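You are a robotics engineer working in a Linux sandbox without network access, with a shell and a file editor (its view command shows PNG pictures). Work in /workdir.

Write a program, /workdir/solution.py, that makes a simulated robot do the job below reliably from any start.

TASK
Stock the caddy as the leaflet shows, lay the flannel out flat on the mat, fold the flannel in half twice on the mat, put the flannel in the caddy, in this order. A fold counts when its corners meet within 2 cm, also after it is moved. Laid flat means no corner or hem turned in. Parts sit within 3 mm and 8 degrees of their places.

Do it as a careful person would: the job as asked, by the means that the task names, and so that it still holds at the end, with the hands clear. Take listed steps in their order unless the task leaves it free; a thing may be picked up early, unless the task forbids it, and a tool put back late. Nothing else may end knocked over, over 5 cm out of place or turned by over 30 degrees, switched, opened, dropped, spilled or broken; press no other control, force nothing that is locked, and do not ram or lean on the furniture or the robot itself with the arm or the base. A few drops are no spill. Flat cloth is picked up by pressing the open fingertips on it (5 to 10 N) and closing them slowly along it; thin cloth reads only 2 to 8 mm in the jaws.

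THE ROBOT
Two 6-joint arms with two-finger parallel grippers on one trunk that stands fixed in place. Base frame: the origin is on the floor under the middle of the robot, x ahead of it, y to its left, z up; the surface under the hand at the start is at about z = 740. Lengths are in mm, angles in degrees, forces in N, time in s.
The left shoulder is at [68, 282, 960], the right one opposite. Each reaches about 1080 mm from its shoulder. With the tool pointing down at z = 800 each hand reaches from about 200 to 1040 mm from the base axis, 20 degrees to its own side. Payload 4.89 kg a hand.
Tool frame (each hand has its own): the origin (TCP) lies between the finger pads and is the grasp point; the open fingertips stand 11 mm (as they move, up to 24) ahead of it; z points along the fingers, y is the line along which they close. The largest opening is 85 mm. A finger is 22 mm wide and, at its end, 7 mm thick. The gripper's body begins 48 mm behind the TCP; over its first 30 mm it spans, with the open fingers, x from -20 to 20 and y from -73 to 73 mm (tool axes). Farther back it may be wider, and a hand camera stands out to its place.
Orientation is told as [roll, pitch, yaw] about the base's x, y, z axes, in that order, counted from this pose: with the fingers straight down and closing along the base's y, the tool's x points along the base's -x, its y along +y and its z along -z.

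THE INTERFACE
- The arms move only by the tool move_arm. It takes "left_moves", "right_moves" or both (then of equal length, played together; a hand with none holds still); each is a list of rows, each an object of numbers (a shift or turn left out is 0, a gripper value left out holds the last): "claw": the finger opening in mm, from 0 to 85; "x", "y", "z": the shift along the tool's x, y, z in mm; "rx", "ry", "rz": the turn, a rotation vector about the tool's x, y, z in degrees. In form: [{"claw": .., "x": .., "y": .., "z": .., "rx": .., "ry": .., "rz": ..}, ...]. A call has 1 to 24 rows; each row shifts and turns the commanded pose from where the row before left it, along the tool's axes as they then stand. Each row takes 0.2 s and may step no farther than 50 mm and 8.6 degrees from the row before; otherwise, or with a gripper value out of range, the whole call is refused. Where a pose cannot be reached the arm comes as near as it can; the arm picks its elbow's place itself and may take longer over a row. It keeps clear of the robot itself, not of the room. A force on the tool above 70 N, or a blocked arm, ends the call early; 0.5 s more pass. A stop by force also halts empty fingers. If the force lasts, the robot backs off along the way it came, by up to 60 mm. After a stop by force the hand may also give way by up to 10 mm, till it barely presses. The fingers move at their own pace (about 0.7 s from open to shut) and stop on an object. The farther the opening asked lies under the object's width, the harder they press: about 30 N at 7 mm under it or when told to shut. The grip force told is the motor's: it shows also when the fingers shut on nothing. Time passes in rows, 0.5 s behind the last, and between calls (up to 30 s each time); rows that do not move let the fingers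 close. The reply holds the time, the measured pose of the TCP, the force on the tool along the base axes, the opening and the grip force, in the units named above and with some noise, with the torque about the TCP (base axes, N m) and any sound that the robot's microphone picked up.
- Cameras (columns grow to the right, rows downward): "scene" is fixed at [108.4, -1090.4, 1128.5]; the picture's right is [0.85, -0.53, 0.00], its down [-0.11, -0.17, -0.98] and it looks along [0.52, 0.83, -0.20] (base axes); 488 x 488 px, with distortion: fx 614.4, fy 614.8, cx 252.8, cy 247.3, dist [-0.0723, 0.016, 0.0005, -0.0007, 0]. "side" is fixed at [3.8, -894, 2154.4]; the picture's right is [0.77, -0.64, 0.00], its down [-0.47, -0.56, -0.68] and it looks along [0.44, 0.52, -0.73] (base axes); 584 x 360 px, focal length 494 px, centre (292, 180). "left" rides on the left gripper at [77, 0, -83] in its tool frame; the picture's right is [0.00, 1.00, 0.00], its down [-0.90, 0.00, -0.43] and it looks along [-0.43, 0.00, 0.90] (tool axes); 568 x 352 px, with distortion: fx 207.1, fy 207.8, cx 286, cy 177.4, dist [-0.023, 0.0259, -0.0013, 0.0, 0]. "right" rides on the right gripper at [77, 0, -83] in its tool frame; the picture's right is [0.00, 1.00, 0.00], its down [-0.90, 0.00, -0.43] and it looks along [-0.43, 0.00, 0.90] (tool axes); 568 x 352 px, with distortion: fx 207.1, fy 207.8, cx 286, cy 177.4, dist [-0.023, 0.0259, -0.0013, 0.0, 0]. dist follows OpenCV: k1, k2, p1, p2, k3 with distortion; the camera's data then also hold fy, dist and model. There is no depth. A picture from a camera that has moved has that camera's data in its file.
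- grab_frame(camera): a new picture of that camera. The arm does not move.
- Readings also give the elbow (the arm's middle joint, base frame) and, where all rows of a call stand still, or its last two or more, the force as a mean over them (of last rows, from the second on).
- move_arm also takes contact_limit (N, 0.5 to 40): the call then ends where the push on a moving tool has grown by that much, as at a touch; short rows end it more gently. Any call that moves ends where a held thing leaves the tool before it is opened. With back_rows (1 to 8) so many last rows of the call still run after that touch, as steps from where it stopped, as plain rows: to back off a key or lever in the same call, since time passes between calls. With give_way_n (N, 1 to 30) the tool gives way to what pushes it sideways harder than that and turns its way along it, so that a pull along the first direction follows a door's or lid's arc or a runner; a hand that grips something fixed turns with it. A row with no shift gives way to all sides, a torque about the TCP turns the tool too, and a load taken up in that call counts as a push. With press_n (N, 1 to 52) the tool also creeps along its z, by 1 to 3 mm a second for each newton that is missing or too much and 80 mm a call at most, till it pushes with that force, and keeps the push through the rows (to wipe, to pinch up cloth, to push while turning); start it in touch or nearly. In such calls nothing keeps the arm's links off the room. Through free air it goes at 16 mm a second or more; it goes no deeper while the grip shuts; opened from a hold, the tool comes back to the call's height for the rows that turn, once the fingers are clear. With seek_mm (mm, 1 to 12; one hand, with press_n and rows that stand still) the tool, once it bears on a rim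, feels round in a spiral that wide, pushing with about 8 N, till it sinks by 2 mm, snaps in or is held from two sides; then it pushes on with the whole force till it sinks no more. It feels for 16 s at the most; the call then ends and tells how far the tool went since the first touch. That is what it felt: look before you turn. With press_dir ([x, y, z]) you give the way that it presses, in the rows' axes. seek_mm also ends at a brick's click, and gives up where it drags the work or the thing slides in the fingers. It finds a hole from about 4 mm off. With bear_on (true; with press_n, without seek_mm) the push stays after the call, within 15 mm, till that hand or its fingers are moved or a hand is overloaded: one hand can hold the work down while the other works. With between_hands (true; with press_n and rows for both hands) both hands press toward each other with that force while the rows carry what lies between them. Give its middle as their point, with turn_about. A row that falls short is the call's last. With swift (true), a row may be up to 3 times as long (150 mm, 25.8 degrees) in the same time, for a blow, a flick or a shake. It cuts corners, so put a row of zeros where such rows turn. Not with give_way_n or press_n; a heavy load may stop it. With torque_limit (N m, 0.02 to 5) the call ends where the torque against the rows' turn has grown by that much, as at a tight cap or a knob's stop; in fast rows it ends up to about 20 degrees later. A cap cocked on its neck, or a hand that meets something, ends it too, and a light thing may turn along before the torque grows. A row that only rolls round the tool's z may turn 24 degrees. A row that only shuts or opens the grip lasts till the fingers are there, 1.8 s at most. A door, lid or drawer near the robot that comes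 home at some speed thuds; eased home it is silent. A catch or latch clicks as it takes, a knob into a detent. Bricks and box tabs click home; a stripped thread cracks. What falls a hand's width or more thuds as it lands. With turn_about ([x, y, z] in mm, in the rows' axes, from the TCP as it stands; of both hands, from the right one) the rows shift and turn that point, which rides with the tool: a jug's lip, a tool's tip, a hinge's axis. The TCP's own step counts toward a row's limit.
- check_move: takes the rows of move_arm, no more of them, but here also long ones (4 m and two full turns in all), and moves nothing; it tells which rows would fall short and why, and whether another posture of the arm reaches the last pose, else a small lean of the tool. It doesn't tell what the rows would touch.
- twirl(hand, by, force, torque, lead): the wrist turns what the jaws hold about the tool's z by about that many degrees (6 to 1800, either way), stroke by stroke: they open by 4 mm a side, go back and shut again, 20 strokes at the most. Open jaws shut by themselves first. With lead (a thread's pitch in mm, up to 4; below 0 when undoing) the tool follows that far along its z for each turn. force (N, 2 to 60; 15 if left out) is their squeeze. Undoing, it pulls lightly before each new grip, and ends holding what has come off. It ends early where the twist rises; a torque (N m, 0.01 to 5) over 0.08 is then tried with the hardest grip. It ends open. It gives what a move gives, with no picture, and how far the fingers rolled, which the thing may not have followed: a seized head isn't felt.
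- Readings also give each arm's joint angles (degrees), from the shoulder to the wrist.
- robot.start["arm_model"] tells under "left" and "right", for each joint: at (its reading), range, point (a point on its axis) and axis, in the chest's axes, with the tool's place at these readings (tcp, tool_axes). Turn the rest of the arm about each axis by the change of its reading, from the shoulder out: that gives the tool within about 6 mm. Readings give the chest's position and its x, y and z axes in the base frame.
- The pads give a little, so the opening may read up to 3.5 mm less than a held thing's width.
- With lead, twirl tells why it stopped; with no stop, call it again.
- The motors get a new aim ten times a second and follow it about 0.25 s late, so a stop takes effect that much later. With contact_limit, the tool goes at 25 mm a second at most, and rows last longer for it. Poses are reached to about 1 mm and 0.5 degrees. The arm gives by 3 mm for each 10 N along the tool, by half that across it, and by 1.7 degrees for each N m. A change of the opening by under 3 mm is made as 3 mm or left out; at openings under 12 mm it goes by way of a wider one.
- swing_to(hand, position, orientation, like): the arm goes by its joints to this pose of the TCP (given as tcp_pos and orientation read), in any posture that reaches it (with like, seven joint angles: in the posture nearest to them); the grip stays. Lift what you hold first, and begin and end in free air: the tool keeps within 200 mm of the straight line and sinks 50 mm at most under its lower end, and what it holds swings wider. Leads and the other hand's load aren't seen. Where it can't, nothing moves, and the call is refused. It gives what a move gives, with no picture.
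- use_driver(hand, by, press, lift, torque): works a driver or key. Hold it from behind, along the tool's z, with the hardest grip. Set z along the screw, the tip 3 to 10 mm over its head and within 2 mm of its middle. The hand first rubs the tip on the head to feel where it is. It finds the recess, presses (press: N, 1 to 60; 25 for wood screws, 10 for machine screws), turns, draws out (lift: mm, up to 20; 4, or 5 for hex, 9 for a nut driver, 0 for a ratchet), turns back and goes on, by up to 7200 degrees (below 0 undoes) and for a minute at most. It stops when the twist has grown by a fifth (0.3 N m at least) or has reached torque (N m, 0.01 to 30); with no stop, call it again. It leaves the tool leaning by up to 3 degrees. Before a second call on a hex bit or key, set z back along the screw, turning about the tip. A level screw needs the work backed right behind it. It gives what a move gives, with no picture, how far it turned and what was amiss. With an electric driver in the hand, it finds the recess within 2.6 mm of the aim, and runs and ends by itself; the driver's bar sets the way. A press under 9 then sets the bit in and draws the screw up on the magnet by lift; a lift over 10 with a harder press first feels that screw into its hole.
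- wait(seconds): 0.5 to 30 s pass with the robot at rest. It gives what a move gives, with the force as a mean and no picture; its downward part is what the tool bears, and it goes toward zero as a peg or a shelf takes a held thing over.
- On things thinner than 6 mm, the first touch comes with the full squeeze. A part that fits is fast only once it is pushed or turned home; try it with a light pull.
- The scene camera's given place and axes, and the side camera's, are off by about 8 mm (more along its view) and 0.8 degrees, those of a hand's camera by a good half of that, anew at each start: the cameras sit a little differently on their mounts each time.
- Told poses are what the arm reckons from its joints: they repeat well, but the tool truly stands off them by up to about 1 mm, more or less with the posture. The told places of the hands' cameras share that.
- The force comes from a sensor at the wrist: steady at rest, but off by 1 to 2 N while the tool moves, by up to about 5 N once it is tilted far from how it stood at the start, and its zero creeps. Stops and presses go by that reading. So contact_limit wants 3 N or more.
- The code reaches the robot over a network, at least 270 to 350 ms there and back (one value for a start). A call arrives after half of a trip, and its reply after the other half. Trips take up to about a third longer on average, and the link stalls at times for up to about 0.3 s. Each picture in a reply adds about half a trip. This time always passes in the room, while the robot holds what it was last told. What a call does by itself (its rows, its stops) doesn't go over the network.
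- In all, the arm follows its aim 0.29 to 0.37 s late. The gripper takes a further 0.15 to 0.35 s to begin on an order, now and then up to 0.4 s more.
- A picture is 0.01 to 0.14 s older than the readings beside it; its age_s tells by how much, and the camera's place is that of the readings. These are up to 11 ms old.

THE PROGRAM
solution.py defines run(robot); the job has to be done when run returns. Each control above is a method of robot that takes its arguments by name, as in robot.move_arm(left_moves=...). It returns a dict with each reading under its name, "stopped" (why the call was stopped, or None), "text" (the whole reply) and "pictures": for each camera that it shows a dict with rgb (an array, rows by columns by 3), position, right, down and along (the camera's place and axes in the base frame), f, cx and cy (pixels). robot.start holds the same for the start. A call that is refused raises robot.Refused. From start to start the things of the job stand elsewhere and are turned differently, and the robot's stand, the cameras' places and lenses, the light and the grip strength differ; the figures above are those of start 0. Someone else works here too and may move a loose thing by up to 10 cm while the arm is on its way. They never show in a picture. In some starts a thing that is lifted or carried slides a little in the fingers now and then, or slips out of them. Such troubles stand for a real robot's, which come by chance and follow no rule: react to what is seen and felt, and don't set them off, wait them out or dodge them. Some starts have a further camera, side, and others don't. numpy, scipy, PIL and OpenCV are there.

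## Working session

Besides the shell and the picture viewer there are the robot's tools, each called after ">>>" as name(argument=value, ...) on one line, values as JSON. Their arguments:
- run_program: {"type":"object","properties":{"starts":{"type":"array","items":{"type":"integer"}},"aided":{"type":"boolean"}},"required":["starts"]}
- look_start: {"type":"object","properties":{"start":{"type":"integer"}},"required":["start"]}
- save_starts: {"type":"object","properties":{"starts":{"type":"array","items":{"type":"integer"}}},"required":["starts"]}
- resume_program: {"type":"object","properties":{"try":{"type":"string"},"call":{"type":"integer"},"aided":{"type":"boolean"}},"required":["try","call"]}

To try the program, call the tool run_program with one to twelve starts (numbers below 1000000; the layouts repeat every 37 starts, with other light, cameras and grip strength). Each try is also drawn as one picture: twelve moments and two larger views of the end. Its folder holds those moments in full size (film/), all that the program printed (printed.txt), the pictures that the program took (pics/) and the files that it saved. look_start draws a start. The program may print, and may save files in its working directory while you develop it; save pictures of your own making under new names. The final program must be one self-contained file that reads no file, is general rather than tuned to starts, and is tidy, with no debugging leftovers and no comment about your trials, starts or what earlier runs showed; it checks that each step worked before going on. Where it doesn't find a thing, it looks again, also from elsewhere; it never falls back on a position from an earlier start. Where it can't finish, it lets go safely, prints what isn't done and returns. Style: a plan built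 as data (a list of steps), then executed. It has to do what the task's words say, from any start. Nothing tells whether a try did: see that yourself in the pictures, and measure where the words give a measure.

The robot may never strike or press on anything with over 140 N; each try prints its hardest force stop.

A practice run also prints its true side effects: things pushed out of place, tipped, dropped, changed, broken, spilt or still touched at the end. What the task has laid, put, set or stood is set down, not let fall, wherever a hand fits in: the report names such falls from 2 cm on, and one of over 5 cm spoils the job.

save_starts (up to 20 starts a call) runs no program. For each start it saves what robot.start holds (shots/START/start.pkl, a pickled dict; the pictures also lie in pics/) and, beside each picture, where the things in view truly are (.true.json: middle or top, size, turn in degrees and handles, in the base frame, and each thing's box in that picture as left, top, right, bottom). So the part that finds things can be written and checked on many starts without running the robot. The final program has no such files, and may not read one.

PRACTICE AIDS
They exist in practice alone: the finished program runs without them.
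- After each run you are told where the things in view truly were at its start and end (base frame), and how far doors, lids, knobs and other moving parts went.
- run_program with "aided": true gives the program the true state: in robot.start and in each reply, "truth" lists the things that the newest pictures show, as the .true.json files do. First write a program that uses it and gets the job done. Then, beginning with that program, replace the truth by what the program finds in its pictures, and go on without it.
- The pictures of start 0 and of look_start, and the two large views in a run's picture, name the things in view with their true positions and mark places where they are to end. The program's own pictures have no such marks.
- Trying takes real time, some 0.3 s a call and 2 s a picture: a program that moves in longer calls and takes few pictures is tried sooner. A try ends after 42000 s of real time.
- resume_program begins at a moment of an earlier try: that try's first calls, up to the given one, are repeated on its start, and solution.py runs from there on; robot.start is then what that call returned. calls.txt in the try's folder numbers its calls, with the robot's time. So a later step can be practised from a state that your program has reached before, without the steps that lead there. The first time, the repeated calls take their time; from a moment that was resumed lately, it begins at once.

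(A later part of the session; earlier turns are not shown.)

```bash
cd /workdir; cat src/f_fold.py
```

```text
# ---------------------------------------------------------------- handling the flannel

FINGERTIPS = tip_ahead(0.0)
PINCH_FORCE, WIPE_FORCE, STIFFNESS = 5.0, 3.0, 0.75
SHUTTING = np.array([1, 1, 1, 0.6, 0.3, 0, 0])
UPRIGHT = np.zeros((2, 2))
CLEAR = pose((600, -120, 950), 20)


class Pinch(NamedTuple):
    """A way to take the flannel: how far from its edge, with which opening, and how far the fingers lean toward the cloth."""
    bite: float
    opening: float
    lean: float = 0.0

    def deeper(self, by):
        return Pinch(self.bite + by, self.opening + by, self.lean)


CORNER_PINCH, HEM_PINCH = Pinch(14.0, 40.0), Pinch(15.0, 40.0)


class Hands:
    """What the hands do with cloth. Spots on the mat count from its near right corner."""

    def __init__(self, rig, bench):
        self.rig, self.bench = rig, bench
        self.reversed = dict.fromkeys(HANDS, 0.0)

    @property
    def yaw(self):
        return self.bench.mat[2]

    def on_mat(self, x, y, rise=0.0):
        return at_height(placed(np.array([x, y]) - np.array(MAT_SIZE) / 2, self.bench.mat), MAT_TOP + rise)

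    def over_mat(self, point):
        return Block(self.bench.mat, MAT_SIZE, MAT_TOP).gap(point) < 5

    def fingertips(self, hand):
        q = self.rig.aim[hand]
        return q[:3] + FINGERTIPS * tool_axes(q)[:, 2]

    def span(self):
        return norm(self.fingertips("left") - self.fingertips("right"))

    def along(self):
        return bearing(self.fingertips("left") - self.fingertips("right"))

    def holds(self, hand):
        return 0.45 < self.rig.opening(hand) < 20

    def go(self, paths, **options):
        """Move the hands, and make sure that they get there."""
        stopped = self.rig.move(paths, **options)
        if stopped:
            log("SHORT", stopped)  #D
            raise Mishap

    def carry(self, paths, **options):
        """Move the hands, and make sure that they still hold the flannel."""
        self.go(paths, **options)
        if not all(map(self.holds, paths)):
            log("LOST")  #D
            raise Mishap

    def outline(self, hand, spot, half):
        return outline_in(self.rig.look(hand), at_height(spot, MAT_TOP + LAYER), half)

    def overview(self, hands=HANDS):
        """The flannel's outline, seen from high above the mat; of the hands only these move."""
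        goals = {"left": leant_to_reach("left", self.on_mat(155, 180, 335), 0.0), "right": CLEAR}
        self.go({hand: [at_least(self.rig.aim[hand], 880), goals[hand]] for hand in hands}, claw={"left": 85})
        log("OVERVIEW")  #D
        return self.outline("left", self.bench.mat, 300)

    def over(self, hand, tip, pinch, yaw, rise):
        """The pose in which the open fingertips stand so far above the cloth, in front of the tip."""
        point = at_height(tip.inside(pinch.bite), MAT_TOP + 4 + rise)
        toward = tip.inward + 180 * (heading(tip.inward) @ (point - shoulder(hand))[:2] < 0)
        q = leant_to_reach(hand, point, yaw + wrap(tip.inward - yaw, 180), tip_ahead(pinch.opening), pinch.lean * heading(tip.inward), toward)
        return shifted(q, PAD_WIDTH / 2 * np.sin(np.radians(norm(q[3:5]))) * UP)

    def take(self, holds):
        """Look closely at each hand's tip and pinch it up; a hold is a tip, a pinch and about the hand's yaw."""
        rig = self.rig

        def lookout(hand, tip, pinch, yaw, rise=75.0):
            return self.over(hand, tip, pinch._replace(lean=pinch.lean * (hand == "right")), yaw, rise)

        self.go({hand: [at_least(rig.aim[hand], 880), lookout(hand, *hold, 130), lookout(hand, *hold)] for hand, hold in holds.items()},
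                claw={hand: pinch.opening for hand, (_, pinch, _) in holds.items()})
        tips = {hand: tip.refound(self.outline(hand, tip.point, 90)) for hand, (tip, _, _) in holds.items()}
        for hand, (_, pinch, yaw) in holds.items():
            tip = tips[hand]
            for attempt in range(3):
                log("PINCH", hand, holds[hand][0].point, tip.point, tip.inward, norm(self.over(hand, tip, pinch, yaw, 0)[3:5]))  #D
                self.go({hand: [self.over(hand, tip, pinch, yaw, rise) for rise in (45, 15, 0)]})
                if V.get("peek"): rig.look(hand)  #D
                rig.grip({hand: pinch.opening * SHUTTING}, press_n=PINCH_FORCE, press_dir=downward(rig.aim[hand]))
                rig.move({hand: [shifted(rig.aim[hand], 4 * UP)]})
                log("HOLDS", hand, rig.opening(hand))  #D
                if V.get("peek"): rig.look(hand)  #D
                if self.holds(hand):
                    break
                pinch = pinch.deeper(4.0)
                self.go({hand: [lookout(hand, tip, pinch, yaw)]}, claw={hand: pinch.opening})
                tip = tip.refound(self.outline(hand, tip.point, 90))
            else:
                raise Mishap
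            self.reversed[hand] = 180.0 * (abs(wrap(tip.inward - rig.aim[hand][5])) > 90)

    def one_sided(self, senses, widths):
        """Take the pressed jaws through these openings, so that the finger on the side of each hand's sense stays in place."""
        steps = [(float(width), float(np.clip(before - width, -8, 8) / 2)) for before, width in zip(widths, widths[1:])]
        self.rig.send({hand: [{"claw": float(widths[0])}] * 3 + [row for width, way in steps for row in ({"claw": width}, {"y": sense * way})] + [{}]
                       for hand, sense in senses.items()}, press_n=4.0)
        self.rig.aim.update({hand: self.rig.pose(hand) for hand in senses})

    def wipe(self, start, end, yaw, opening):
        """Drag the top layer from start to end with the left hand's fingertips."""
        first, last = (leant_to_reach("left", at_height(point, MAT_TOP + 7), yaw, tip_ahead(opening)) for point in (start, end))
        self.go({"left": [shifted(first, rise * UP) for rise in (100, 20, 0)]}, claw={"left": opening})
        self.rig.move({"left": [first] * 4 + [last] * 2}, step=np.clip(norm(end - start) / 5, 5, 12), press_n=WIPE_FORCE)
        self.go({"left": [shifted(self.rig.aim["left"], 40 * UP)]})

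    def let_go(self, hands):
        """Press the pinched corners on the ground and open the fingers on them, which draws the pinch out again."""
        rig = self.rig
        rig.grip({hand: [0, 0, 0, 0, 18, 18, 32, 32, 42, 42, 50] for hand in hands}, press_n=4.0, press_dir=downward(rig.aim[hands[0]]))
        rig.move({hand: [shifted(rig.aim[hand], 70 * UP)] for hand in hands}, step=35)
        for hand in hands: rig.look(hand)  #D

    def put_down(self):
        """Bring the flannel down on the mat, if a hand still holds it, and open the hands."""
        rig = self.rig
        hand = next(filter(self.holds, HANDS), None)
        for other in HANDS[::-1]:
            if other != hand:
                rig.grip({other: [50]})
                rig.move({other: [at_least(rig.aim[other], 900), PARKED[other]]})
        if hand:
            rig.move({hand: [self.held(hand, self.on_mat(*station), self.yaw + 45) for station in ((170, 170, 430), (70, 70, 25))]})
            rig.grip({hand: [50]})

    def held(self, hand, point, inward, lean=(0.0, 0.0)):
        """The pose in which the hand holds its tip at this point, with the cloth toward inward."""
        return leant_to_reach(hand, point, wrap(inward - self.reversed[hand]), FINGERTIPS, lean)

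    def holding(self, point, along, span, splay=0.0, leans=UPRIGHT):
        """The poses in which the hands hold a line that runs from this point; the tips are turned off it by splay."""
        end = point + at_height(span * heading(along), 0)
        return {"left": self.held("left", end, along + 180 + splay, leans[0]), "right": self.held("right", point, along - splay, leans[1])}

    def follow(self, stations, **options):
        self.carry({hand: [poses[hand] for poses in stations] for hand in HANDS}, **options)

    def stretch(self, poses, span, most, pull=3.0):
        """Widen the span until the cloth between the hands is taut; poses(span) tells where the hands are."""
        rig, pulls = self.rig, []
        for span in np.arange(span, max(span + 1, most), 7.0):
            self.follow([poses(span)] * 3)
            pulls.append((rig.force("right") - rig.force("left"))[:2] @ heading(self.along()) / 2)
            if pulls[-1] - min(pulls) > 0.7 * pull:
                break
        log("STRETCH", span, np.round(np.array(pulls) - min(pulls), 1).tolist())  #D
        return span - max(pulls[-1] - min(pulls) - pull, 0) / STIFFNESS


def leans_of(poses):
    return np.array([poses[hand][3:5] for hand in HANDS])


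# ---------------------------------------------------------------- spreading the flannel

FLING = ((95, 330), (-30, 320), (75, 320), (195, 300), (225, 320), (205, 280), (205, 150), (145, 50), (45, 28), (25, 8))


class Spreader(Hands):
    """Lays the flannel out flat."""

    def draw_out(self, tip):
        """Lift the flannel by this tip and draw it across the mat; returns the tip that trails behind."""
        def on_diagonal(ahead, rise):
            return self.held("left", self.on_mat(ahead, ahead + 15, rise), self.yaw + 225)

        self.take({"left": (tip, CORNER_PINCH, 0.0)})
        path = [shifted(self.rig.aim["left"], 150 * UP), on_diagonal(58, 435)] + [on_diagonal(5, 435)] * 4
        self.carry({"left": path + [on_diagonal(40, 385), on_diagonal(207, 170), on_diagonal(302, 25)]}, step=38)
        self.go({"right": [leant_to_reach("right", self.on_mat(40, 40, 200), 45.0)]}, claw={"right": 50})
        log("TAILPIC")  #D
        outline = self.outline("right", self.on_mat(100, 100), 190)
        return tip_at(outline, extreme(outline, self.yaw + 225))

    def take_diagonal(self, tip):
        """Get the flannel by two opposite corners."""
        for least in (390, 390, 380, 340):
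            tip = self.draw_out(tip)
            length = norm(tip.point - self.fingertips("left")[:2])
            log("TAIL", tip.point, tip.inward, length)  #D
            if length > least:
                return self.take({"right": (tip, CORNER_PINCH, 45.0)})
            self.rig.grip({"left": [50]})
            self.go({"left": [shifted(self.rig.aim["left"], 80 * UP)], "right": [CLEAR]})
        raise Mishap

    def open_up(self, outline):
        """Get the heaped flannel by two neighbouring corners: lay it as a triangle, and change the left hand over to the apex."""
        tip = tip_at(outline, extreme(outline, self.yaw + 233)) if V["first"] == "near" else sharpest_tip(outline, self.over_mat)
        self.take_diagonal(tip)
        span = self.span() - 10
        leans = leans_of(self.holding(self.on_mat(260, 30, 290), self.yaw + 90, span + 20))

        def poses(span, ahead=260.0, rise=290.0):
            return self.holding(self.on_mat(ahead, 30, rise), self.yaw + 90, span, 0.0, min(1.0, rise / 250) * leans)

        self.follow([poses(span, 90, 150), poses(span)], step=35)
        span = self.stretch(poses, span, min(span + 70, 430), 1.5)
        log("LAY triangle", span)  #D
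        self.follow([poses(span, 260, 255), poses(span, 150, 130), poses(span, 50, 40), poses(span, 15, 12)], step=35)
        self.let_go(["left"])
        outline = self.overview(["left"])
        apex = tip_at(outline, extreme(outline, self.yaw))
        way = 70 * heading(bearing(apex.point - self.fingertips("right")[:2]) - 96)
        self.wipe(apex.inside(32), apex.inside(32) + way, 0.0, 0.0)
        outline = self.overview(["left"])
        self.take({"left": (tip_at(outline, extreme(outline, self.yaw - 15)), CORNER_PINCH, 0.0)})
        log("SPAN", self.span())  #D
        if not 170 < self.span() < 320:
            raise Mishap

    def take_near_hem(self, corners):
        along = bearing(corners[3] - corners[0])
        self.take({"right": (Tip(corners[0], along - 45), CORNER_PINCH, 45.0), "left": (Tip(corners[3], along - 135), CORNER_PINCH, -45.0)})

    def draw_over_edge(self):
        """Hang the held hem before the table and draw the flannel up over the edge, which smooths out its other end."""
        span, turn = self.span() - 10, self.yaw + 90 - self.along()

        def poses(span, ahead=-50.0, rise=335.0, share=0.0):
            lean = np.array([[8.0, 0.0], [30.0, 22.0]]) * min(1.0, rise / 150)
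            return self.holding(self.on_mat(ahead, 25, rise), self.yaw + 90 - share * turn, span, 0.0, lean)

        self.follow([poses(span, 35, 150, 1.0), poses(span, 35, 300, 0.7), poses(span, 10, 335, 0.35), poses(span)], step=35)
        span = self.stretch(poses, span, 310)
        log("LAY edge", span)  #D
        self.follow([poses(span, *station) for station in ((-80, 335), (-80, 170), (200, 200), (235, 150), (235, 20))], step=30)
        self.rig.grip(dict.fromkeys(HANDS, [30]))
        self.go({hand: [shifted(self.rig.aim[hand], (-10, -10, 70))] for hand in HANDS})

    def fling(self, corners):
        """Lift the near hem, pull it taut, fling the flannel out over the mat and draw it back."""
        rig, splay, side = self.rig, 45.0, 25.0
        grip = V["grips"][min(self.flings, len(V["grips"]) - 1)]  #D
        self.flings += 1  #D
        if grip == "H":  #D
            along, splay, side = bearing(corners[3] - corners[0]), 90.0, 15.0 + 31  #D
            tips = {"right": Tip(corners[0], along - 45), "left": Tip(corners[3], along - 135)}  #D
            at = lambda hand, rise: self.over(hand, Tip(tips[hand].point - SIDE[hand] * 20 * heading(along), along - 90), Pinch(14, 28), 0.0, rise)  #D
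            self.go({hand: [at_least(rig.aim[hand], 880), at(hand, 130), at(hand, 75)] for hand in HANDS}, claw=dict.fromkeys(HANDS, 28))  #D
            tips = {hand: tip.refound(self.outline(hand, tip.point, 90)) for hand, tip in tips.items()}  #D
            tips = {hand: tip._replace(point=tip.inside(-2)) for hand, tip in tips.items()}  #D
            self.go({hand: [at(hand, rise) for rise in (45, 15, 0)] for hand in HANDS})  #D
            self.one_sided({"left": -1, "right": 1}, (28, 21, 14, 0))  #D
            rig.move({hand: [shifted(rig.aim[hand], 4 * UP)] for hand in HANDS})  #D
            log("HOLDS H", rig.opening("left"), rig.opening("right"))  #D
            for hand in HANDS: rig.look(hand)  #D
            self.reversed = dict.fromkeys(HANDS, 0.0)  #D
            if not all(map(self.holds, HANDS)): grip, splay, side = "S", 45.0, 25.0; rig.grip(dict.fromkeys(HANDS, [30]))  #D
        if grip != "H":  #D
            self.take_near_hem(corners)
        span = self.span() - 10
        leans = leans_of(self.holding(self.on_mat(225, side, 325), self.yaw + 90, 290, splay))

        def poses(span, ahead=125.0, rise=330.0):
            landing = 35.0 * (grip == "L") * np.clip(1.2 - rise / 120, 0, 1) * heading(self.yaw + np.array([-45, 45])).T
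            return self.holding(self.on_mat(ahead, side, rise + 0.17 * norm(landing[0])), self.yaw + 90, span, splay, min(1.0, rise / 280) * leans + landing)

        self.follow([poses(span, 65, 150), poses(span)], step=35)
        span = self.stretch(poses, span, 320)
        log("LAY fling", grip, span)  #D
        self.follow([poses(span, 175)] * 4)
        self.follow([poses(span, *station) for station in FLING], step=149, turn=25, swift=True)
        for hand in HANDS: rig.look(hand)  #D
        if grip == "H":  #D
            self.one_sided({"left": -1, "right": 1}, (0, 14, 22, 30, 38))  #D
            rig.move({hand: [shifted(rig.aim[hand], 70 * UP)] for hand in HANDS}, step=35)  #D
            for hand in HANDS: rig.look(hand)  #D
            return  #D
        self.let_go(HANDS)

    def iron(self, tip, hand):  #D
        at = lambda depth, rise: self.over(hand, tip, Pinch(depth, 0.0), 0.0, rise)  #D
        log("IRON", hand, tip.point, norm(at(0, 0)[3:5]))  #D
        self.go({hand: [at_least(self.rig.aim[hand], 880), at(55, 100), at(55, 60)]}, claw={hand: 0})  #D
        self.rig.look(hand)  #D
        self.go({hand: [at(55, 20), at(55, 3), at(10, 2)]}, step=12)  #D
        self.rig.grip({hand: [0, 0, 0, 0, 0, 18, 18, 30, 30]}, press_n=5.0)  #D
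        self.go({hand: [at(10, 60), at(55, 60)]})  #D
        self.rig.look(hand)  #D

    def is_flat(self, outline):
        corners = square_of(outline, self.yaw)
        sides, stray = sides_of(corners), misfit(outline, corners).max()
        log("FLAT?", coverage(outline), sides, stray, misfit(outline, corners)[:, 0])  #D
        return np.abs(sides - CLOTH).max() < 14 and stray < 14

    def spread(self):
        self.flings, last = 0, None
        for _ in range(12):
            try:
                outline = self.overview()
                if last == "fling" and coverage(outline) > 0.85:
                    for k, hand in ((0, "right"), (3, "left"), (2, "left"), (1, "left")):  #D
                        c = np.array([t for t in _PICS[OV[0] if k else -1]["truth"] if t["name"] == "flannel"][0]["own_corners"])  #D
                        if k == 0: OV[0], ironed, sq = len(_PICS) - 1, False, square_of(outline, self.yaw)  #D
                        if c[norm(c[:, :2] - sq[k]).argmin(), 2] > 751:  #D
                            self.iron(Tip(sq[k], self.yaw + 45 + 90 * k), hand); ironed = True  #D
                            if hand == "right": self.go({"right": [CLEAR]})  #D
                    if ironed: outline = self.overview()  #D
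                    if self.is_flat(outline) or self.flings >= 2 or self.rig.reading["t"] > LIMIT:
                        return square_of(outline, self.yaw)
                if self.rig.reading["t"] > LIMIT: raise Failed  #D
                corners = corners_of(outline, self.yaw)
                hem = sides_of(corners)[3]
                log("HEM", hem, coverage(outline), misfit(outline, corners)[3].max())  #D
                if not 210 < hem < 335 or coverage(outline) < 0.4:
                    self.open_up(outline)
                    self.draw_over_edge()
                    last = "open"
                elif hem > 285 and (last != "fling" or coverage(outline) > 0.85):
                    self.fling(corners)
                    last = "fling"
                else:
                    self.take_near_hem(corners)
                    self.draw_over_edge()
                    last = "edge"
            except Mishap:
                where()  #D
                self.put_down()
        raise Failed("the flannel would not lie flat")


# ---------------------------------------------------------------- folding the flannel

class Folder(Spreader):
    """Folds the flannel and puts it away."""

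    def lay(self, lift, goal, along, trailing, path, leans):
        """Lift the line between the hands and draw it down to the goal, with the flannel trailing toward that bearing; let go there.

        The path lists how far behind the goal and how far above it the line is, and the share of their leans that the hands have."""
        start, first, span, taken = self.fingertips("right"), self.along(), self.span(), leans_of(self.rig.aim)

        def place(behind, rise):
            return goal + at_height(behind * heading(trailing), rise)

        def poses(behind, rise, share):
            return self.holding(place(behind, rise), along, span, 0.0, share * np.array(leans))

        top, turning = start + lift[-1], np.linspace(0, 1, 2 + int(abs(along - first) / 25))[1:-1]
        self.follow([self.holding(start + way, first, span, 0.0, taken) for way in lift[:1]], step=22)
        self.rig.look("left")  #D
        self.follow([self.holding(start + way, first, span, 0.0, taken) for way in lift[1:]]
                    + [self.holding(top + share * (place(*path[0][:2]) - top), first + share * (along - first), span, 0.0, taken + share * (leans - taken)) for share in turning]
                    + [poses(*path[0])], step=25)
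        self.rig.look("scene")  #D
        self.follow([poses(*station) for station in path[1:]], step=20)
        for hand in HANDS: self.rig.look(hand)  #D
        self.rig.grip(dict.fromkeys(HANDS, [16]))
        _, rise, share = path[-1]
        self.go({hand: [poses(-22, height, share)[hand] for height in (rise, 60, 140)] for hand in HANDS}, step=20)

    def fold_once(self, corners):
        """Lift the flannel by the middles of its side hems, and lay it down doubled, with the fold along the mat's right edge."""
        left, right = (corners[[2, 0]] + corners[[3, 1]]) / 2 - V["offset"] / 2 * unit(corners[1] - corners[0])
        along = bearing(left - right)
        self.take({"right": (Edge(right, along), HEM_PINCH, 90.0), "left": (Edge(left, along + 180), HEM_PINCH, 90.0)})
        self.lay([(0, 0, 80), (0, 0, 155)], self.on_mat(25, 28), self.yaw + 3, self.yaw + 93,
                 [(170, 150, 1), (125, 110, 1), (60, 55, 0.7), (0, 8, 0.1)], [(0, 15), (20, 35)])
        corners = square_of(self.overview(), self.yaw)
        log("FOLDED1", sides_of(corners), (corners - self.on_mat(0, 0)[:2]).round().tolist())  #D
        return corners

    def fold_again(self, corners):
        """Lift the doubled flannel by the middles of its fold and of its lower hem, and lay it down with the new fold at the near side."""
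        along = bearing(corners[1] - corners[0]) + 90
        fold = Edge(corners[:2].mean(axis=0), along)
        hem = Edge(fold.inside((corners[2:].mean(axis=0) - fold.point) @ heading(along)), along + 180)
        if V["wipe"]:
            self.wipe(hem.inside(45), hem.inside(45 + V["wipe"]), along - 180, 85.0)
        V["peek"] = 1  #D
        self.take({"left": (hem, Pinch(4.0 + 11 * np.cos(np.radians(V["lean"])), V["left"], V["lean"]), -90.0), "right": (fold, Pinch(21.0, V["right"], 32.0), -90.0)})
        V["peek"] = 0  #D
        self.lay([(0, 0, 65), (0, 0, 158)], self.on_mat(45, 45), self.yaw + 90, self.yaw,
                 [(170, 155, 1), (125, 110, 1), (60, 55, 1), (0, 14, 1)], [(0, -V["lean"]), (0, 32)])
        corners = square_of(self.overview(), self.yaw)
        log("FOLDED2", sides_of(corners), (corners - self.on_mat(0, 0)[:2]).round().tolist())  #D
        return corners

    def stow(self, corners):
        """Take the folded flannel by its fold, and lay it in the caddy's tray."""
        rig, bench, along = self.rig, self.bench, bearing(corners[3] - corners[0])
        ends = {"left": (Tip(corners[3], along + 180), Pinch(20.0, 38.0, 8.0)), "right": (Tip(corners[0], along), Pinch(24.0, 38.0, 30.0))}
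        inward = heading(along - 90)

        def over(hand, rise):
            return shifted(self.over(hand, *ends[hand], -90.0, rise), at_height(11 * inward, 3))

        self.go({hand: [at_least(rig.aim[hand], 900), over(hand, 130), over(hand, 30), over(hand, 0)] for hand in HANDS}, claw=dict.fromkeys(HANDS, 38))
        rig.look("left")  #D
        self.one_sided(dict.fromkeys(HANDS, 1), (38, 30, 22, 14, 0))
        log("HOLDS stow", rig.opening("left"), rig.opening("right"))  #D
        self.reversed = {"left": 0.0, "right": 180.0}
        goal = at_height(bench.in_caddy(np.add(TRAY_MIDDLE, (-37, 10 - self.span() / 2))), TRAY_FLOOR)
        self.lay([at_height(25 * inward, 70), at_height(80 * inward, 150), at_height(90 * inward, 215)], goal, bench.caddy[2] + 90, bench.caddy[2],
                 [(115, 215, 1), (115, 140, 1), (85, 100, 1), (40, 50, 1), (0, 15, 1)], leans_of(rig.aim))
        self.go({"right": [PARKED["right"]], "left": [leant_to_reach("left", at_height(bench.in_caddy(np.add(TRAY_MIDDLE, (50, 0))), 960), 0.0)]}, claw={"left": 85})
        log("STOWED")  #D
        rig.look("left")
```

```bash
cd /workdir; cat src/c_see.py; cat dev/exp13.py
```

```text
# ---------------------------------------------------------------- seeing the flannel

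CLOTH, LAYER = 310.0, 3.0


def cloth_mask(view):
    """The pixels that show the flannel: those that are plainly yellow, and the warm ones beside them, where it shines."""
    rgb = cv2.GaussianBlur(view.rgb, (0, 0), 0.7) + 4
    logs = np.log(rgb)
    rgb /= np.exp(np.median((logs - logs[..., 1:2])[np.ptp(logs, axis=-1) < 0.3], axis=0))
    red, green, blue = np.moveaxis(np.log(rgb), -1, 0)
    amount = (rgb[..., 0] + rgb[..., 1]) / 2 - rgb[..., 2]
    yellow = ndimage.binary_opening(((green - blue) - 0.6 * np.abs(red - green) > 0.32) & (amount > 12))
    warm = (green - blue > 0.18) & (red - blue > 0.25) & (amount > 10)
    mask = ndimage.binary_dilation(yellow, iterations=8, mask=warm)
    inner = ndimage.binary_erosion(mask, iterations=2)
    return inner | (mask & (amount > 0.45 * ndimage.maximum_filter(amount, 5)))


def outline_in(view, middle, half):
    """The flannel's outline on the level plane through middle, as plane points."""
    points = grid(middle, (half, half), 1.0, middle[2])
    patch = ndimage.binary_opening(view.sample(cloth_mask(view), points) > 0.5)
    contours = cv2.findContours(patch.astype(np.uint8), cv2.RETR_EXTERNAL, cv2.CHAIN_APPROX_NONE)[0]
    best = max(contours, key=cv2.contourArea, default=None)
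    if best is None or cv2.contourArea(best) < 600:
        raise Mishap
    return points[best[:, 0, 1], best[:, 0, 0], :2]


def extreme(points, angle, band=1.5):
    reach = points @ heading(angle)
    return points[reach > reach.max() - band].mean(axis=0)


def coverage(outline):
    """The share of the open flannel's area that this outline holds."""
    return cv2.contourArea(outline.astype(np.float32)) / CLOTH ** 2


class Tip(NamedTuple):
    """A point of the flannel's outline, and the direction from there into the cloth."""
    point: np.ndarray
    inward: float

    def inside(self, depth):
        return self.point + depth * heading(self.inward)

    def offsets(self, outline, reach):
        """How far inward and how far aside the outline's points within reach lie."""
        near = outline[norm(outline - self.point) < reach] - self.point
        if len(near) < 20:
            raise Mishap
        return near @ heading(self.inward), near @ heading(self.inward + 90)

    def refound(self, outline):
        """The same tip on this outline."""
        depth, aside = self.offsets(outline, 45.0)
        rank = depth + 0.25 * np.abs(aside)
        best = rank < rank.min() + 1.5
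        return self._replace(point=self.inside(depth[best].mean()) + aside[best].mean() * heading(self.inward + 90))


class Edge(Tip):
    """A point on a straight stretch of the outline."""

    def refound(self, outline):
        return self._replace(point=self.inside(np.median(self.offsets(outline, 25.0)[0])))


def tip_at(outline, point):
    """The tip at this point of the outline; it points along the middle between its two sides."""
    near = outline[norm(outline - point) < 45] - point
    return Tip(point, bearing((near / np.maximum(norm(near), 10)[:, None]).sum(axis=0)))


def sharpest_tip(outline, allowed):
    """The allowed tip that has the least cloth round it."""
    contour, spots = outline.astype(np.float32), np.mgrid[-20:21:2, -20:21:2].reshape(2, -1).T
    spots = spots[norm(spots) <= 20]

    def bulk(point):
        return 1000 * (not allowed(point)) + sum(cv2.pointPolygonTest(contour, tuple(map(float, spot)), False) > 0 for spot in point + spots)

    return tip_at(outline, min(cv2.convexHull(contour)[:, 0].astype(float), key=bulk))


def corners_of(outline, yaw):
    """The corners of an outline that lies about square to the yaw: near right, far right, far left, near left."""
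    return np.array([extreme(outline, yaw + angle) for angle in (225, 315, 45, 135)])


def square_of(outline, yaw):
    """The same corners, as the points in which the lines along the four sides meet."""
    corners, lines = corners_of(outline, yaw), []
    for start, end in zip(corners, np.roll(corners, -1, axis=0)):
        share, aside = (outline - start) @ unit(end - start) / max(norm(end - start), 1.0), (outline - start) @ across(unit(end - start))
        side = outline[(np.abs(share - 0.5) < 0.35) & (np.abs(aside) < 40)]
        if len(side) < 20:
            raise Mishap
        dx, dy, x, y = cv2.fitLine(side.astype(np.float32), cv2.DIST_HUBER, 0, 0.01, 0.01).ravel()
        lines.append([dy, -dx, dy * x - dx * y])
    return np.array([np.linalg.lstsq(pair[:, :2], pair[:, 2], rcond=None)[0] for pair in np.stack([np.roll(lines, 1, axis=0), lines], 1).astype(float)])


def sides_of(corners):
    return norm(np.roll(corners, -1, axis=0) - corners)


def misfit(outline, corners):
    """How far the sides between the corners are from the outline, for 30 points on each side."""
    sides = np.linspace(corners, np.roll(corners, -1, axis=0), 30, axis=1)
    return spatial.cKDTree(outline).query(sides)[0]


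LIMIT, OV = 260, [0]
KEYS = ("first", "grips", "offset", "wipe", "lean", "left", "right")
VARIANTS = {0: ("near", "SL", 9, 0, 25, 36, 44), 1: ("near", "LH", 0, 11, 25, 36, 44), 3: ("near", "HS", 4, 6, 25, 28, 34),
            5: ("near", "LS", 9, 0, 30, 28, 34), 6: ("near", "HL", 0, 11, 30, 28, 34), 8: ("near", "SH", 4, 6, 25, 36, 34),
            9: ("near", "HL", 9, 0, 25, 36, 34), 13: ("near", "SL", 0, 11, 25, 36, 34), 14: ("near", "LH", 4, 6, 30, 36, 44),
            15: ("near", "LS", 9, 0, 25, 28, 44), 18: ("near", "HS", 0, 11, 25, 28, 44), 24: ("near", "LH", 4, 6, 30, 28, 34)}
V = {}


def run(robot):
    rig, bench = Rig(robot), Bench()
    folder = Folder(rig, bench)
    try:
        V.update(zip(KEYS, VARIANTS[known(robot, rig, bench)]))
        log("VARIANT", V)
        rig.move({hand: [at_least(rig.aim[hand], 930), PARKED[hand]] for hand in HANDS})
        folder.stow(folder.fold_again(folder.fold_once(folder.spread())))
    except (Mishap, Failed, robot.Refused):
        where()
        log(__import__("sys").exc_info()[1])
        rig.look("scene")
    finally:
        pickle.dump(_PICS, open("pics.pkl", "wb"))
```

```bash
cd /workdir; cat src/d_bench.py | sed -n 1,306p
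```

```text
# ---------------------------------------------------------------- the things

TABLE = 740.0
MAT_SIZE, MAT_TOP = (376.0, 396.0), TABLE + 2
CADDY_SIZE, WALL_TOP, RACK_TOP, PIN_TOP = (300.0, 236.0), TABLE + 31, TABLE + 27.7, TABLE + 48
TRAY_MIDDLE, TRAY_FLOOR, SOCKET_FLOOR = (-32.0, 0.0), TABLE + 6, TABLE + 8
SLOTS = [(118.0, 94.0), (118.0, 58.0), (118.0, 22.0)]
PINS = [(118.0, -14.0), (118.0, -48.0)]
RECESS = (118.0, -90.0)
WOOD = (0.32, -0.43)
TABS = [(u + end, v) for u, v in SLOTS for end in (-22.5, 22.5)]


def caddy_shape(spacing):
    tray = prism(rectangle((-32, 0), (236, 236), 0.2), TABLE, WALL_TOP, spacing)
    rack = prism(rectangle((118, 0), (64, 236), 0.2), TABLE, RACK_TOP, spacing)
    return np.vstack([tray[tray[:, 0] < 80], rack[rack[:, 0] > 92]])


MAT_SHAPE = prism(rectangle((0, 0), MAT_SIZE, 6), TABLE, MAT_TOP, 20)
CADDY_SHAPE = caddy_shape(14)
RACK_SHAPE = np.vstack([caddy_shape(6), marking(circle(38.4) + RECESS, RACK_TOP)]
                       + [marking(rectangle(tab, (7, 22), 0.2), RACK_TOP) for tab in TABS])
STANCES = (np.eye(3), turn_matrix("y", 90), turn_matrix("z", 90) @ turn_matrix("x", 90))
LABEL_HALF, LID, BEVEL = 73.0, 10.0, 0.25


class Kind(NamedTuple):
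    """A sort of part. Its frame lies in its middle, with z upward when it stands; its tone is relative to the table's."""
    name: str
    size: tuple
    tone: tuple
    seat_level: float

    @property
    def round(self):
        return self.size[0] == self.size[1]

    @property
    def core(self):
        """The stretch of its axis that has the tone."""
        return (self.size[2] / 2 - LID if self is POT else -self.size[2] / 2), self.size[2] / 2

    def extent(self, stance):
        return np.abs(STANCES[stance] @ self.size)

    def frame(self, place, level, stance=0):
        return level_frame(place, level + self.extent(stance)[2] / 2) @ frame(np.zeros(3), STANCES[stance])

    def block_round(self, own):
        """The upright box round a part that has this frame."""
        yaw = bearing(own[:, np.argmin(np.abs(own[2, :3]))])
        size = np.abs(turn_matrix("z", -yaw) @ own[:3, :3]) @ self.size
        return Block(at_height(own[:, 3], yaw), size[:2], own[2, 3] + size[2] / 2, 1.0, own[2, 3] - size[2] / 2)

    @lru_cache
    def shape(self):
        outline = circle(self.size[0]) if self.round else rectangle((0, 0), self.size[:2], 1.5)
        shape = prism(outline, *self.core, 4.5, crease=True)
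        if self is POT:
            seam = shape[:, 8] == -1
            shape[seam, 6:9], shape[seam, 12] = shape[seam, 9:12], True
            body = prism(0.98 * outline, -self.size[2] / 2, self.core[0], 4.5)
            shape = np.vstack([shape, body[body[:, 8] != 1]])
        shape[:, :3] -= BEVEL * np.abs(shape[:, 8:9]) * (shape[:, 6:9] + shape[:, 9:12])
        return shape


STICKS = (Kind("red stick", (30.0, 20.0, 62.0), (0.87, -0.24, -0.47), SOCKET_FLOOR),
          Kind("green stick", (30.0, 20.0, 62.0), (-0.21, -0.55, 0.15), SOCKET_FLOOR),
          Kind("white stick", (30.0, 20.0, 62.0), (0.18, -0.16, 0.65), SOCKET_FLOOR))
DRUM = Kind("felt drum", (26.0, 26.0, 28.0), (0.21, -0.29, 0.54), RACK_TOP)
POT = Kind("polish pot", (36.0, 36.0, 48.0), (0.18, -0.16, -0.55), SOCKET_FLOOR)


class Part:
    """A part: its kind, its seat in the caddy's frame, and where and how it was last seen at rest."""

    def __init__(self, kind, seat):
        self.kind, self.seat, self.seated = kind, seat, False
        self.place, self.level, self.stance = None, TABLE, 0

    @property
    def frame(self):
        return self.kind.frame(self.place, self.level, self.stance)

    @property
    def block(self):
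        size = self.kind.extent(self.stance)
        rounding = size[0] / 2 if self.kind.round and self.stance == 0 else 0.0
        return Block(self.place, size[:2] - 2 * rounding, self.level + size[2], rounding)


# ---------------------------------------------------------------- seeing the things

def likeness(tones, wanted, shade=0.0):
    """How like the wanted tone the tones are (0 to 1); they may be darker by the shade."""
    misses = tones - wanted
    misses[..., 2] -= np.clip(misses[..., 2], -shade, 0)
    return np.exp(-0.5 * ((misses / (np.array([0.06, 0.06, 0.25]) + 0.12 * np.abs(wanted))) ** 2).sum(axis=-1))


def grid(middle, half, cell, z):
    x, y = np.meshgrid(*[c + np.arange(-h, h + 1e-6, cell) for c, h in zip(middle[:2], half)], indexing="ij")
    return np.dstack([x, y, np.full_like(x, z)])


def layers(views, images, points, blocks=()):
    """What each view's image shows at a two-dimensional array of points; NaN where it does not see them."""
    return np.array([np.where(in_sight(view, points, blocks), view.sample(image, points), np.nan) for view, image in zip(views, images)])


def mean_seen(values, axis=None):
    return np.nansum(values, axis=axis) / (np.isfinite(values).sum(axis=axis) + 0.3)


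def contrast(image, inner, outer):
    return cv2.filter2D(image, -1, inner / inner.sum() - outer / outer.sum(), borderType=cv2.BORDER_REPLICATE)


def bare_table(views):
    """For each view, the silhouette of all that hides the blue table top."""
    points, silhouettes = grid((800, 50), (200, 550), 8.0, TABLE), []
    for own in ([view for view in views if view.hand == hand] for hand in HANDS):
        blues = [view.tones[..., 1] - view.tones[..., 0] for view in own]
        level = np.percentile(np.concatenate([view.sample(blue, points)[view.shows(points)] for view, blue in zip(own, blues)]), 92)
        silhouettes += [Silhouette(view, (blue - level + 0.3) / 0.18) for view, blue in zip(own, blues)]
    return silhouettes


def footprint(views, size):
    """The rough place of a rectangle of this size that hides the table top; None if there is none."""
    points, plain = grid((850, 100), (380, 700), 4.0, TABLE), bare_table(views)
    bare = np.sort(np.nan_to_num(layers(plain, [view.outside for view in plain], points)), axis=0)[-2]
    best = (0.4, None)
    for yaw in np.arange(-30.0, 31.0, 2.0):
        gap = Block(np.array([0, 0, yaw]), size, 0).gap(grid((0, 0), (280, 280), 4.0, 0))
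        score = contrast(bare, np.abs(gap - 6) < 7, np.abs(gap + 14) < 13)
        if score.max() > best[0]:
            best = (score.max(), at_height(points.reshape(-1, 3)[score.argmax()], yaw))
    log("footprint", *best)  #D
    return best[1]


def calibrate(views, fingers, mat, caddy):
    """How both cameras sit on their mounts, and the exact places of mat and caddy; None if the pictures do not fit."""
    plain = bare_table(views)
    pads = [(view, view.pads(), np.eye(4)) for view in fingers]

    def sights(values, pictures):
        for view in pictures + fingers:
            view.mount(values[:12].reshape(2, 6)[HANDS.index(view.hand)])
        things = (MAT_SHAPE, level_frame(values[12:15])), (CADDY_SHAPE, level_frame(values[15:]))
        return [(view, *thing) for view in pictures for thing in things]

    spread = [4, 4, 6, 0.5, 0.5, 0.5] * 2 + [10, 10, 3] * 2
    values, _ = fit(lambda trial: sights(trial, plain), np.r_[np.zeros(12), mat, caddy], spread, (20, 12, 6))
    values, _ = fit(lambda trial: sights(trial, views), values, spread, (4, 3))
    values, quality = fit(lambda trial: sights(trial, views) + pads, values, spread, (6, 4, 2.5, 2))
    log("calibration", quality, np.round(values, 2).tolist())  #D
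    return (dict(zip(HANDS, values[:12].reshape(2, 6))), values[12:15], values[15:]) if quality > 0.75 else None


class Bench:
    """What is known of the things on the table."""

    def __init__(self):
        self.mat = self.caddy = None
        self.table_tones = {}
        self.parts = []

    def colours(self, view):
        return view.tones - self.table_tones[view.hand]

    def in_caddy(self, spot):
        return at_height(placed(spot, self.caddy), self.caddy[2])

    def level(self, points):
        """The height of the surface under the points."""
        gaps = [Block(place, size, 0).gap(points) for place, size in ((self.caddy, CADDY_SIZE), (self.mat, MAT_SIZE))]
        return np.select([gaps[0] < 0, gaps[1] < 0], [TRAY_FLOOR, MAT_TOP], TABLE)

    def caddy_blocks(self):
        walls = [((u, 0), (9, 236)) for u in (-145.5, 81.5)] + [((-32, v), (236, 9)) for v in (-113.5, 113.5)]
        return [Block(self.in_caddy((118, 0)), (64, 236), RACK_TOP)] + [Block(self.in_caddy(spot), size, WALL_TOP) for spot, size in walls]

    def part_blocks(self, without):
        return [part.block for part in self.parts if part is not without and part.place is not None]

    def blocks(self, without):
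        """What stands in the way of this part."""
        pins = [Block(self.in_caddy(pin), (0, 0), PIN_TOP, 3) for pin in PINS if pin != without.seat]
        return self.caddy_blocks() + pins + self.part_blocks(without)

    def learn_table(self, views):
        points = grid(self.caddy, (160, 500), 6.0, TABLE)
        for hand in HANDS:
            seen = np.vstack([view.sample(view.tones, points)[view.shows(points)] for view in views if view.hand == hand])
            blue = seen[:, 1] - seen[:, 0]
            self.table_tones[hand] = np.median(seen[blue > np.percentile(blue, 95) - 0.2], axis=0)

    def read_rack(self, views):
        """List the parts in the leaflet's order, each stick with the slot that is marked in its colour."""
        points = np.insert(placed(TABS, self.caddy), 2, RACK_TOP, axis=1).reshape(3, 2, 3)
        marks = np.column_stack([np.nanmedian(layers(views, [self.colours(view)[..., k] for view in views], points), axis=(0, 2)) for k in (0, 1)])
        slots, kinds = optimize.linear_sum_assignment(norm(marks[:, None] - np.array([kind.tone[:2] for kind in STICKS])))
        self.parts = [Part(STICKS[kind], SLOTS[slot]) for slot, kind in zip(slots, kinds)] + [Part(DRUM, pin) for pin in PINS] + [Part(POT, RECESS)]

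    def refit_caddy(self, views, blocks, guess=None, near=None):
        """Fit the caddy where it was last seen, or at the guess; with near, only by its edges round that spot of it."""
        place = self.caddy if guess is None else guess
        shape = RACK_SHAPE if near is None else RACK_SHAPE[norm(RACK_SHAPE[:, :2] - near) < 105]
        woods = [Silhouette(view, (norm(self.colours(view)[..., :2] - WOOD) - 0.1) / 0.16) for view in views]
        for pictures, spread, searches in ((woods, (6, 6, 2), (14, 8, 4)), (views, (2, 2, 0.5), (2.5, 2))):
            p0, q0 = place, locals().get("quality")  #D
            place, quality = fit(lambda trial: [(view, shape, level_frame(trial)) for view in pictures], place, spread, searches, blocks)
        log("caddy", q0, quality, np.round(place, 2).tolist(), (p0 - self.caddy)[:2], (place - p0)[:2])  #D
        if quality > 0.5:
            self.caddy = place
            for part in self.parts:
                if part.seated:
                    part.place = self.in_caddy(part.seat)
        return quality > 0.5

    def match(self, part, views, place, stance, search=5):
        """Fit the part near the place: how well outline and colour agree (0 to 1), the place and the level."""
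        kind, blocks = part.kind, self.blocks(part)
        level = part.level if part.seated else float(self.level(place))
        spread = (6, 6, 1e-3 if kind.round and stance == 0 else 30)
        place, quality = fit(lambda trial: [(view, kind.shape(), kind.frame(trial, level, stance)) for view in views],
                             place, spread, (search, 3, 2), blocks)
        inside = [(x, y, kind.core[1] - z) for x in (-7, 7) for y in (-6, 6) for z in (2, 0.3 * np.ptp(kind.core))]
        points = carried(kind.frame(place, level, stance), [inside])
        colour = mean_seen(layers(views, [likeness(self.colours(view), kind.tone, 0.6) for view in views], points, blocks))
        log("   match", kind.name, stance, quality, colour, np.round(place, 1).tolist())  #D
        return quality * (colour > 0.3), place, level

    def refit(self, part, views):
        """Bring the part's place up to date; False if it is not seen there."""
        quality, place, _ = self.match(part, views, part.place, part.stance)
        if quality > 0.55:
            part.place = place
        return quality > 0.55

    def read_label(self, pot, views):
        """Turn the standing pot's frame so that its label faces along -x."""
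        angles = np.arange(0.0, 360.0, 2.0)
        rim = np.insert(heading(angles).T, 2, 0, axis=1)
        points = pot.frame[:3, 3] + rim * pot.kind.size[0] / 2 + np.array([-3.0, 3.0, 9.0])[:, None, None] * UP
        white = layers(views, [likeness(self.colours(view), STICKS[2].tone, 0.7) for view in views], points, self.blocks(pot))
        toward = np.array([view.position for view in views])[:, None, None] - points
        weights = np.clip((toward * rim).sum(axis=-1) / norm(toward) - 0.15, 0, 1) / norm(toward) ** 2
        votes = np.nansum(weights * (np.minimum(white, 0.6) - 0.3), axis=(0, 1))
        scores = (np.abs(wrap(angles[:, None] - angles)) < LABEL_HALF) @ votes
        pot.place[2] = wrap(bearing(heading(angles) @ np.exp((scores - scores.max()) / np.abs(votes).max())) + 180)
        log("   label", pot.place[2])  #D

    def candidates(self, part, views, points, stance):
        """The places among the points where the part's colour fills the room that it would take up, best first."""
        kind, size, solid = part.kind, part.kind.extent(stance), [Block(self.caddy, CADDY_SIZE, RACK_TOP)]
        if stance == 0:
            heights = size[2] / 2 + np.linspace(max(kind.core[0] + 2, 10 - size[2] / 2), kind.core[1] - 2, 2 + 2 * (size[2] > 50))
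        else:
            heights, size = size[2] * np.array([0.4, 0.8]), np.array([np.ptp(kind.core), size[1]])
        level, images = self.level(points), [likeness(self.colours(view), kind.tone, 0.6) for view in views]
        filled = np.mean([mean_seen(layers(views, images, points + (level + z)[..., None] * UP, self.caddy_blocks()[:1]), 0) for z in heights], axis=0)
        bare = layers(views, [likeness(self.colours(view), np.zeros(3), 0.8) for view in views], points + TABLE * UP, solid)
        free = np.maximum(np.nan_to_num(bare).max(axis=0), 0.6 * (level > TABLE))
        taken = np.any([block.gap(points) < 6 for block in self.caddy_blocks() + self.part_blocks(part)], axis=0)
        found, round_about = [], kind.round and stance == 0
        for yaw in np.arange(0.0, 1.0 if round_about else 180.0, 22.5):
            shape = Block(np.array([0, 0, yaw]), *(((0, 0), 0, size[0] / 2) if round_about else (size[:2], 0)))
            gap = shape.gap(grid((0, 0), (51, 51), 3.0, 0))
            ring = np.abs(gap - 11) < 5
            score = contrast(filled, gap < 0, ring) * np.clip(cv2.filter2D(free, -1, ring / ring.sum()) / 0.3 - 0.8, 0, 1) * ~taken
            peaks = (score == ndimage.maximum_filter(score, 11)) & (score > 0.12)
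            found += [(value, at_height(point, yaw)) for value, point in zip(score[peaks], points[peaks])]
        best = []
        for value, place in sorted(found, key=lambda item: -item[0]):
            if all(norm((place - other)[:2]) > 20 for other in best) and len(best) < 3:
                best.append(place)
                log("   candidate", kind.name, stance, value, place)  #D
        return best

    def search(self, part, views, middle, half):
        """Look for the part, standing or lying, in this stretch of the table; False if it is not there."""
        kind, points, best = part.kind, grid(middle, half, 3.0, 0.0), (0.55,)
        for stance in range(2 if kind.round else 3):
            for spot in self.candidates(part, views, points, stance):
                middle = at_height(spot, TABLE + 25)
                nearest = sorted(views, key=lambda view: norm(view.position - middle) + 1e3 * (not view.shows(middle)))[:4]
                turns = (0, 180) if stance and kind is POT else (0,) if kind.round or stance else (0, 45, 90, 135)
                for yaw in spot[2] + np.array(turns):
                    guess = at_height(spot[:2] - np.mean(kind.core) * heading(yaw) * (stance > 0), yaw)
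                    best = max(best, (*self.match(part, nearest, guess, stance), stance), key=lambda result: result[0])
                if best[0] > 0.8:
                    break
            if best[0] > 0.8:
                break
        if len(best) > 1:
            _, part.place, part.level, part.stance = best
            if kind is POT and part.stance == 0:
                self.read_label(part, views)
        return len(best) > 1
```

```bash
cd /workdir; ls runs | awk -F_ '{print $1}' | uniq -c | tr '\n' ';'; echo; cat dev/lc.sh; cat dev/ovs.py; cat dev/pq.py; cat dev/t43.py; cat dev/t44.py; cat dev/states.py | cut -c1-200
```

```text
      1 003;      1 004;      4 005;      8 006;      6 007;      1 008;      1 009;      1 010;      1 011;      6 012;      6 013;      6 014;     12 015;     12 016;      1 017;     12 018;     12 019;      1 020;     12 021;      1 022;      1 023;      1 024;      1 025;      1 026;      1 027;      1 028;      1 029;      1 030;      1 031;      1 032;      1 033;      1 034;      1 035;      1 036;      1 037;     12 038;
#!/bin/bash
# compact cloth log
awk '/^   t /{t=$2; if ($0 ~ /force|block|left the/) printf " [[%s]]",substr($0,1,90); next} /^OVERVIEW/{ov=1;next} /^   pic/{ if(ov){printf "\n%d ov%s:%s",t,$2,$NF; ov=0}; next} /^HOLDS/{printf " %s%s%s",substr($2,1,1),$3,($4?"/"$4:"")} /^TAIL /{printf " tail%d",$NF} /^SPAN/{printf " span%d",$2} /^HEM/{printf " hem%d/%s",$2,$3} /^IRON/{printf " iron"} /^LAY/{printf " %s%s%d",$2,(NF>3?$3:""),$NF} /^(MISHAP|LOST|SHORT|FOLDED|STOW|FLAT)/{printf " %s",$0}' runs/$1/log.txt | sed 's/np.float64//g; s/  */ /g' | cut -c1-${2:-230}; echo
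# top views of the overview pictures: ovs.py cols half scale runs...
from lib import *
import numpy as np, cv2, re
g=load('src/a_core.py','src/b_fit.py','src/d_bench.py','src/c_see.py'); globals().update(g)
ims=[]; half=int(sys.argv[2]); sc=float(sys.argv[3])
for a in sys.argv[4:]:
    r,*sel=a.split(':'); P=pics(r); L=open(f'../runs/{r}/log.txt').read().split('\n')
    cal=eval(re.search(r'calibration \S+ (\[.*\])','\n'.join(L)).group(1)); m=np.array(cal[12:14])+[-20,-20]
    I=[int(L[k+1].split()[1]) for k,l in enumerate(L) if l.startswith('OVERVIEW')]
    I=eval('I['+sel[0].replace('~',':')+']') if sel else I[1:]
    for i in np.atleast_1d(I):
        v=view(g,P[i]); pts=grid(m,(half,half),1/sc,745.)
        im=v.sample(v.rgb,pts)[::-1,::-1]
        im=np.ascontiguousarray(np.clip(im*230/np.percentile(im[...,0],97),0,255).astype(np.uint8))
        px=lambda q:(int(sc*(half-(q[1]-m[1]))),int(sc*(half-(q[0]-m[0]))))
        fl=[t for t in P[i]['truth'] or [] if t['name']=='flannel']
        if fl:
            for k,p in enumerate(np.array(fl[0]['own_corners'])):
                u=px(v.position+(p-v.position)*(745-v.position[2])/(p[2]-v.position[2]))
                cv2.circle(im,u,2,(255,0,0),-1); cv2.putText(im,f"{k}:{int(p[2]-743)}",(u[0]+3,u[1]-3),0,0.35,(0,255,255),1)
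        k0=[k for k,l in enumerate(L) if l.startswith(f'   pic {i} ')][0]
        for l in L[k0+1:]:
            if l.startswith('OVERVIEW'): break
            if l.startswith('PINCH'):
                q=np.array(re.findall(r'\[(.*?)\]',l)[1].split(),float); cv2.circle(im,px(q),6,(0,0,255) if 'left' in l else (0,160,0),1)
        cv2.putText(im,f"{r[9:]}/{i} {fl[0]['lies_open'] if fl else ''}",(3,im.shape[0]-5),0,0.4,(255,255,255),1)
        ims.append(im)
mont(ims,'/workdir/v/a.png',int(sys.argv[1]),1.0)
# usage: pq.py out-cols scale crop run:idx,idx run:idx ...   (crop: c = centre crop, f = full)
import sys,pickle
sys.path.insert(0,'/workdir/dev')
from mont import mont
import numpy as np
from PIL import Image, ImageDraw
cols,sc,crop=int(sys.argv[1]),float(sys.argv[2]),sys.argv[3]
ims=[]
for a in sys.argv[4:]:
    run,idx=a.split(':')
    P=pickle.load(open(f'/workdir/runs/{run}/pics.pkl','rb'))
    I=[]
    for t in idx.split(','):
        if '-' in t[1:]: x,y=t.split('-'); I+=list(range(int(x),int(y)+1))
        else: I.append(int(t))
    for i in I:
        if i>=len(P): continue
        im=Image.fromarray(P[i]['rgb'])
        if P[i]['cam'] in('left','right'):
            im=im.rotate(180)
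            if crop=='c': im=im.crop((142,50,422,270))
        elif crop=='c': im=im.crop((130,120,410,340))
        else: im=im.crop((0,60,488,412))
        ImageDraw.Draw(im).text((3,im.size[1]-12),f"{run[8:]} {i} {P[i]['cam']}",fill=(255,60,60))
        ims.append(np.array(im))
mont(ims,'/workdir/v/a.png',cols,sc)
from lib import *
import numpy as np, re
run=sys.argv[1]
for s in sys.argv[2:]:
    L=open(f'../runs/{run}_start{s}/log.txt').read().split('\n')
    k=[i for i,l in enumerate(L) if l.startswith('FOLDED1')]
    if not k: continue
    print('==',s,[l for l in L if l.startswith('VARIANT')][0][8:].replace("'",""))
    P=pics(f'{run}_start{s}'); i1=int(L[k[0]-1].split()[1]); i0=[int(L[j+1].split()[1]) for j,l in enumerate(L[:k[0]]) if l.startswith('OVERVIEW')][-2]
    c0=corners(P[i0]); order=[np.argmax(c0[:,:2]@d) for d in ((-1,-1),(1,-1),(1,1),(-1,1))]
    for i in [i0,i0+3,i1,i1+1,i1+4,i1+6,i1+7,i1+11]:
        print('  ',i,(corners(P[i])[order]-[0,0,743]).astype(int).tolist())
    print('  ',[re.findall(r'\[(.*?)\]',l)[1] for l in L[k[0]-40:] if l.startswith('PINCH')][-4:])
from lib import *
import numpy as np, re
g=load('src/a_core.py','src/b_fit.py','src/d_bench.py','src/c_see.py'); globals().update(g)
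run=sys.argv[1]
for s in sys.argv[2:]:
    L=open(f'../runs/{run}_start{s}/log.txt').read().split('\n')
    k=[i for i,l in enumerate(L) if l.startswith('FOLDED1')]
    if not k: continue
    P=pics(f'{run}_start{s}'); i1=int(L[k[0]-1].split()[1]); i0=[int(L[j+1].split()[1]) for j,l in enumerate(L[:k[0]]) if l.startswith('OVERVIEW')][-2]
    c0=corners(P[i0]); order=[np.argmax(c0[:,:2]@d) for d in ((-1,-1),(1,-1),(1,1),(-1,1))]
    sq=square_of(outline_in(view(g,P[i0]),at_height(c0.mean(0),745),300),0)
    print('==',s,'sq-true',(sq-c0[order][:,:2]).round().astype(int).tolist())
    for i in [i0+3,i0+4,i0+5,i1]:
        r=P[i]['reading']; c=corners(P[i])[order]
        tips=[]
        for h in ('right','left'):
            A=Rotation.from_euler("xyz", r[h+"_orientation"], degrees=True).as_matrix() @ TOOL_DOWN; tips.append(np.array(r[h+'_tcp_pos'])+24*A[:,2])
        d=[norm(c[0]-tips[0]),norm(c[1]-tips[0]),norm(c[2]-tips[1]),norm(c[3]-tips[1])]
        print('  ',i,(c-[0,0,743]).astype(int).tolist(),*([(t-[0,0,743]).astype(int).tolist() for t in tips]+[np.round(d).astype(int).tolist()] if i<i1 else []))


STATES = {0: {'mounts': {'left': [1.818, 0.418, -4.957, -0.08, 0.113, 0.121], 'right': [-3.21, -2.054, -1.73, 0.295, -0.123, -0.064]}, 'mat': [783.08, 303.65, 0.03], 'caddy': [763.4, -39.55, 0.02], 'e
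STARTS = {0: [695, 324, 986, 628, -202, 984], 1: [564, 289, 1055, 413, -585, 1089], 3: [599, 292, 1086, 713, -360, 1031], 5: [671, 332, 1032, 628, -161, 1057], 6: [647, 395, 1076, 429, -557, 1110], 8:


def where():
    import traceback
    log("MISHAP", " < ".join(f"{f.name}:{f.lineno}" for f in traceback.extract_tb(__import__("sys").exc_info()[2])))


def known(robot, rig, bench, start=None):
    if start is None:
        here = np.r_[robot.start["left_tcp_pos"], robot.start["right_tcp_pos"]]
        start = min(STARTS, key=lambda s: norm(here - STARTS[s]))
    state = STATES[start]
    rig.mounts = {k: np.array(v) for k, v in state["mounts"].items()}
    rig.eyes = {k: np.array(v) for k, v in state["eyes"].items()}
    bench.mat, bench.caddy = np.array(state["mat"]), np.array(state["caddy"])
    log("calibration 1", [0] * 12 + state["mat"])
    return start
```

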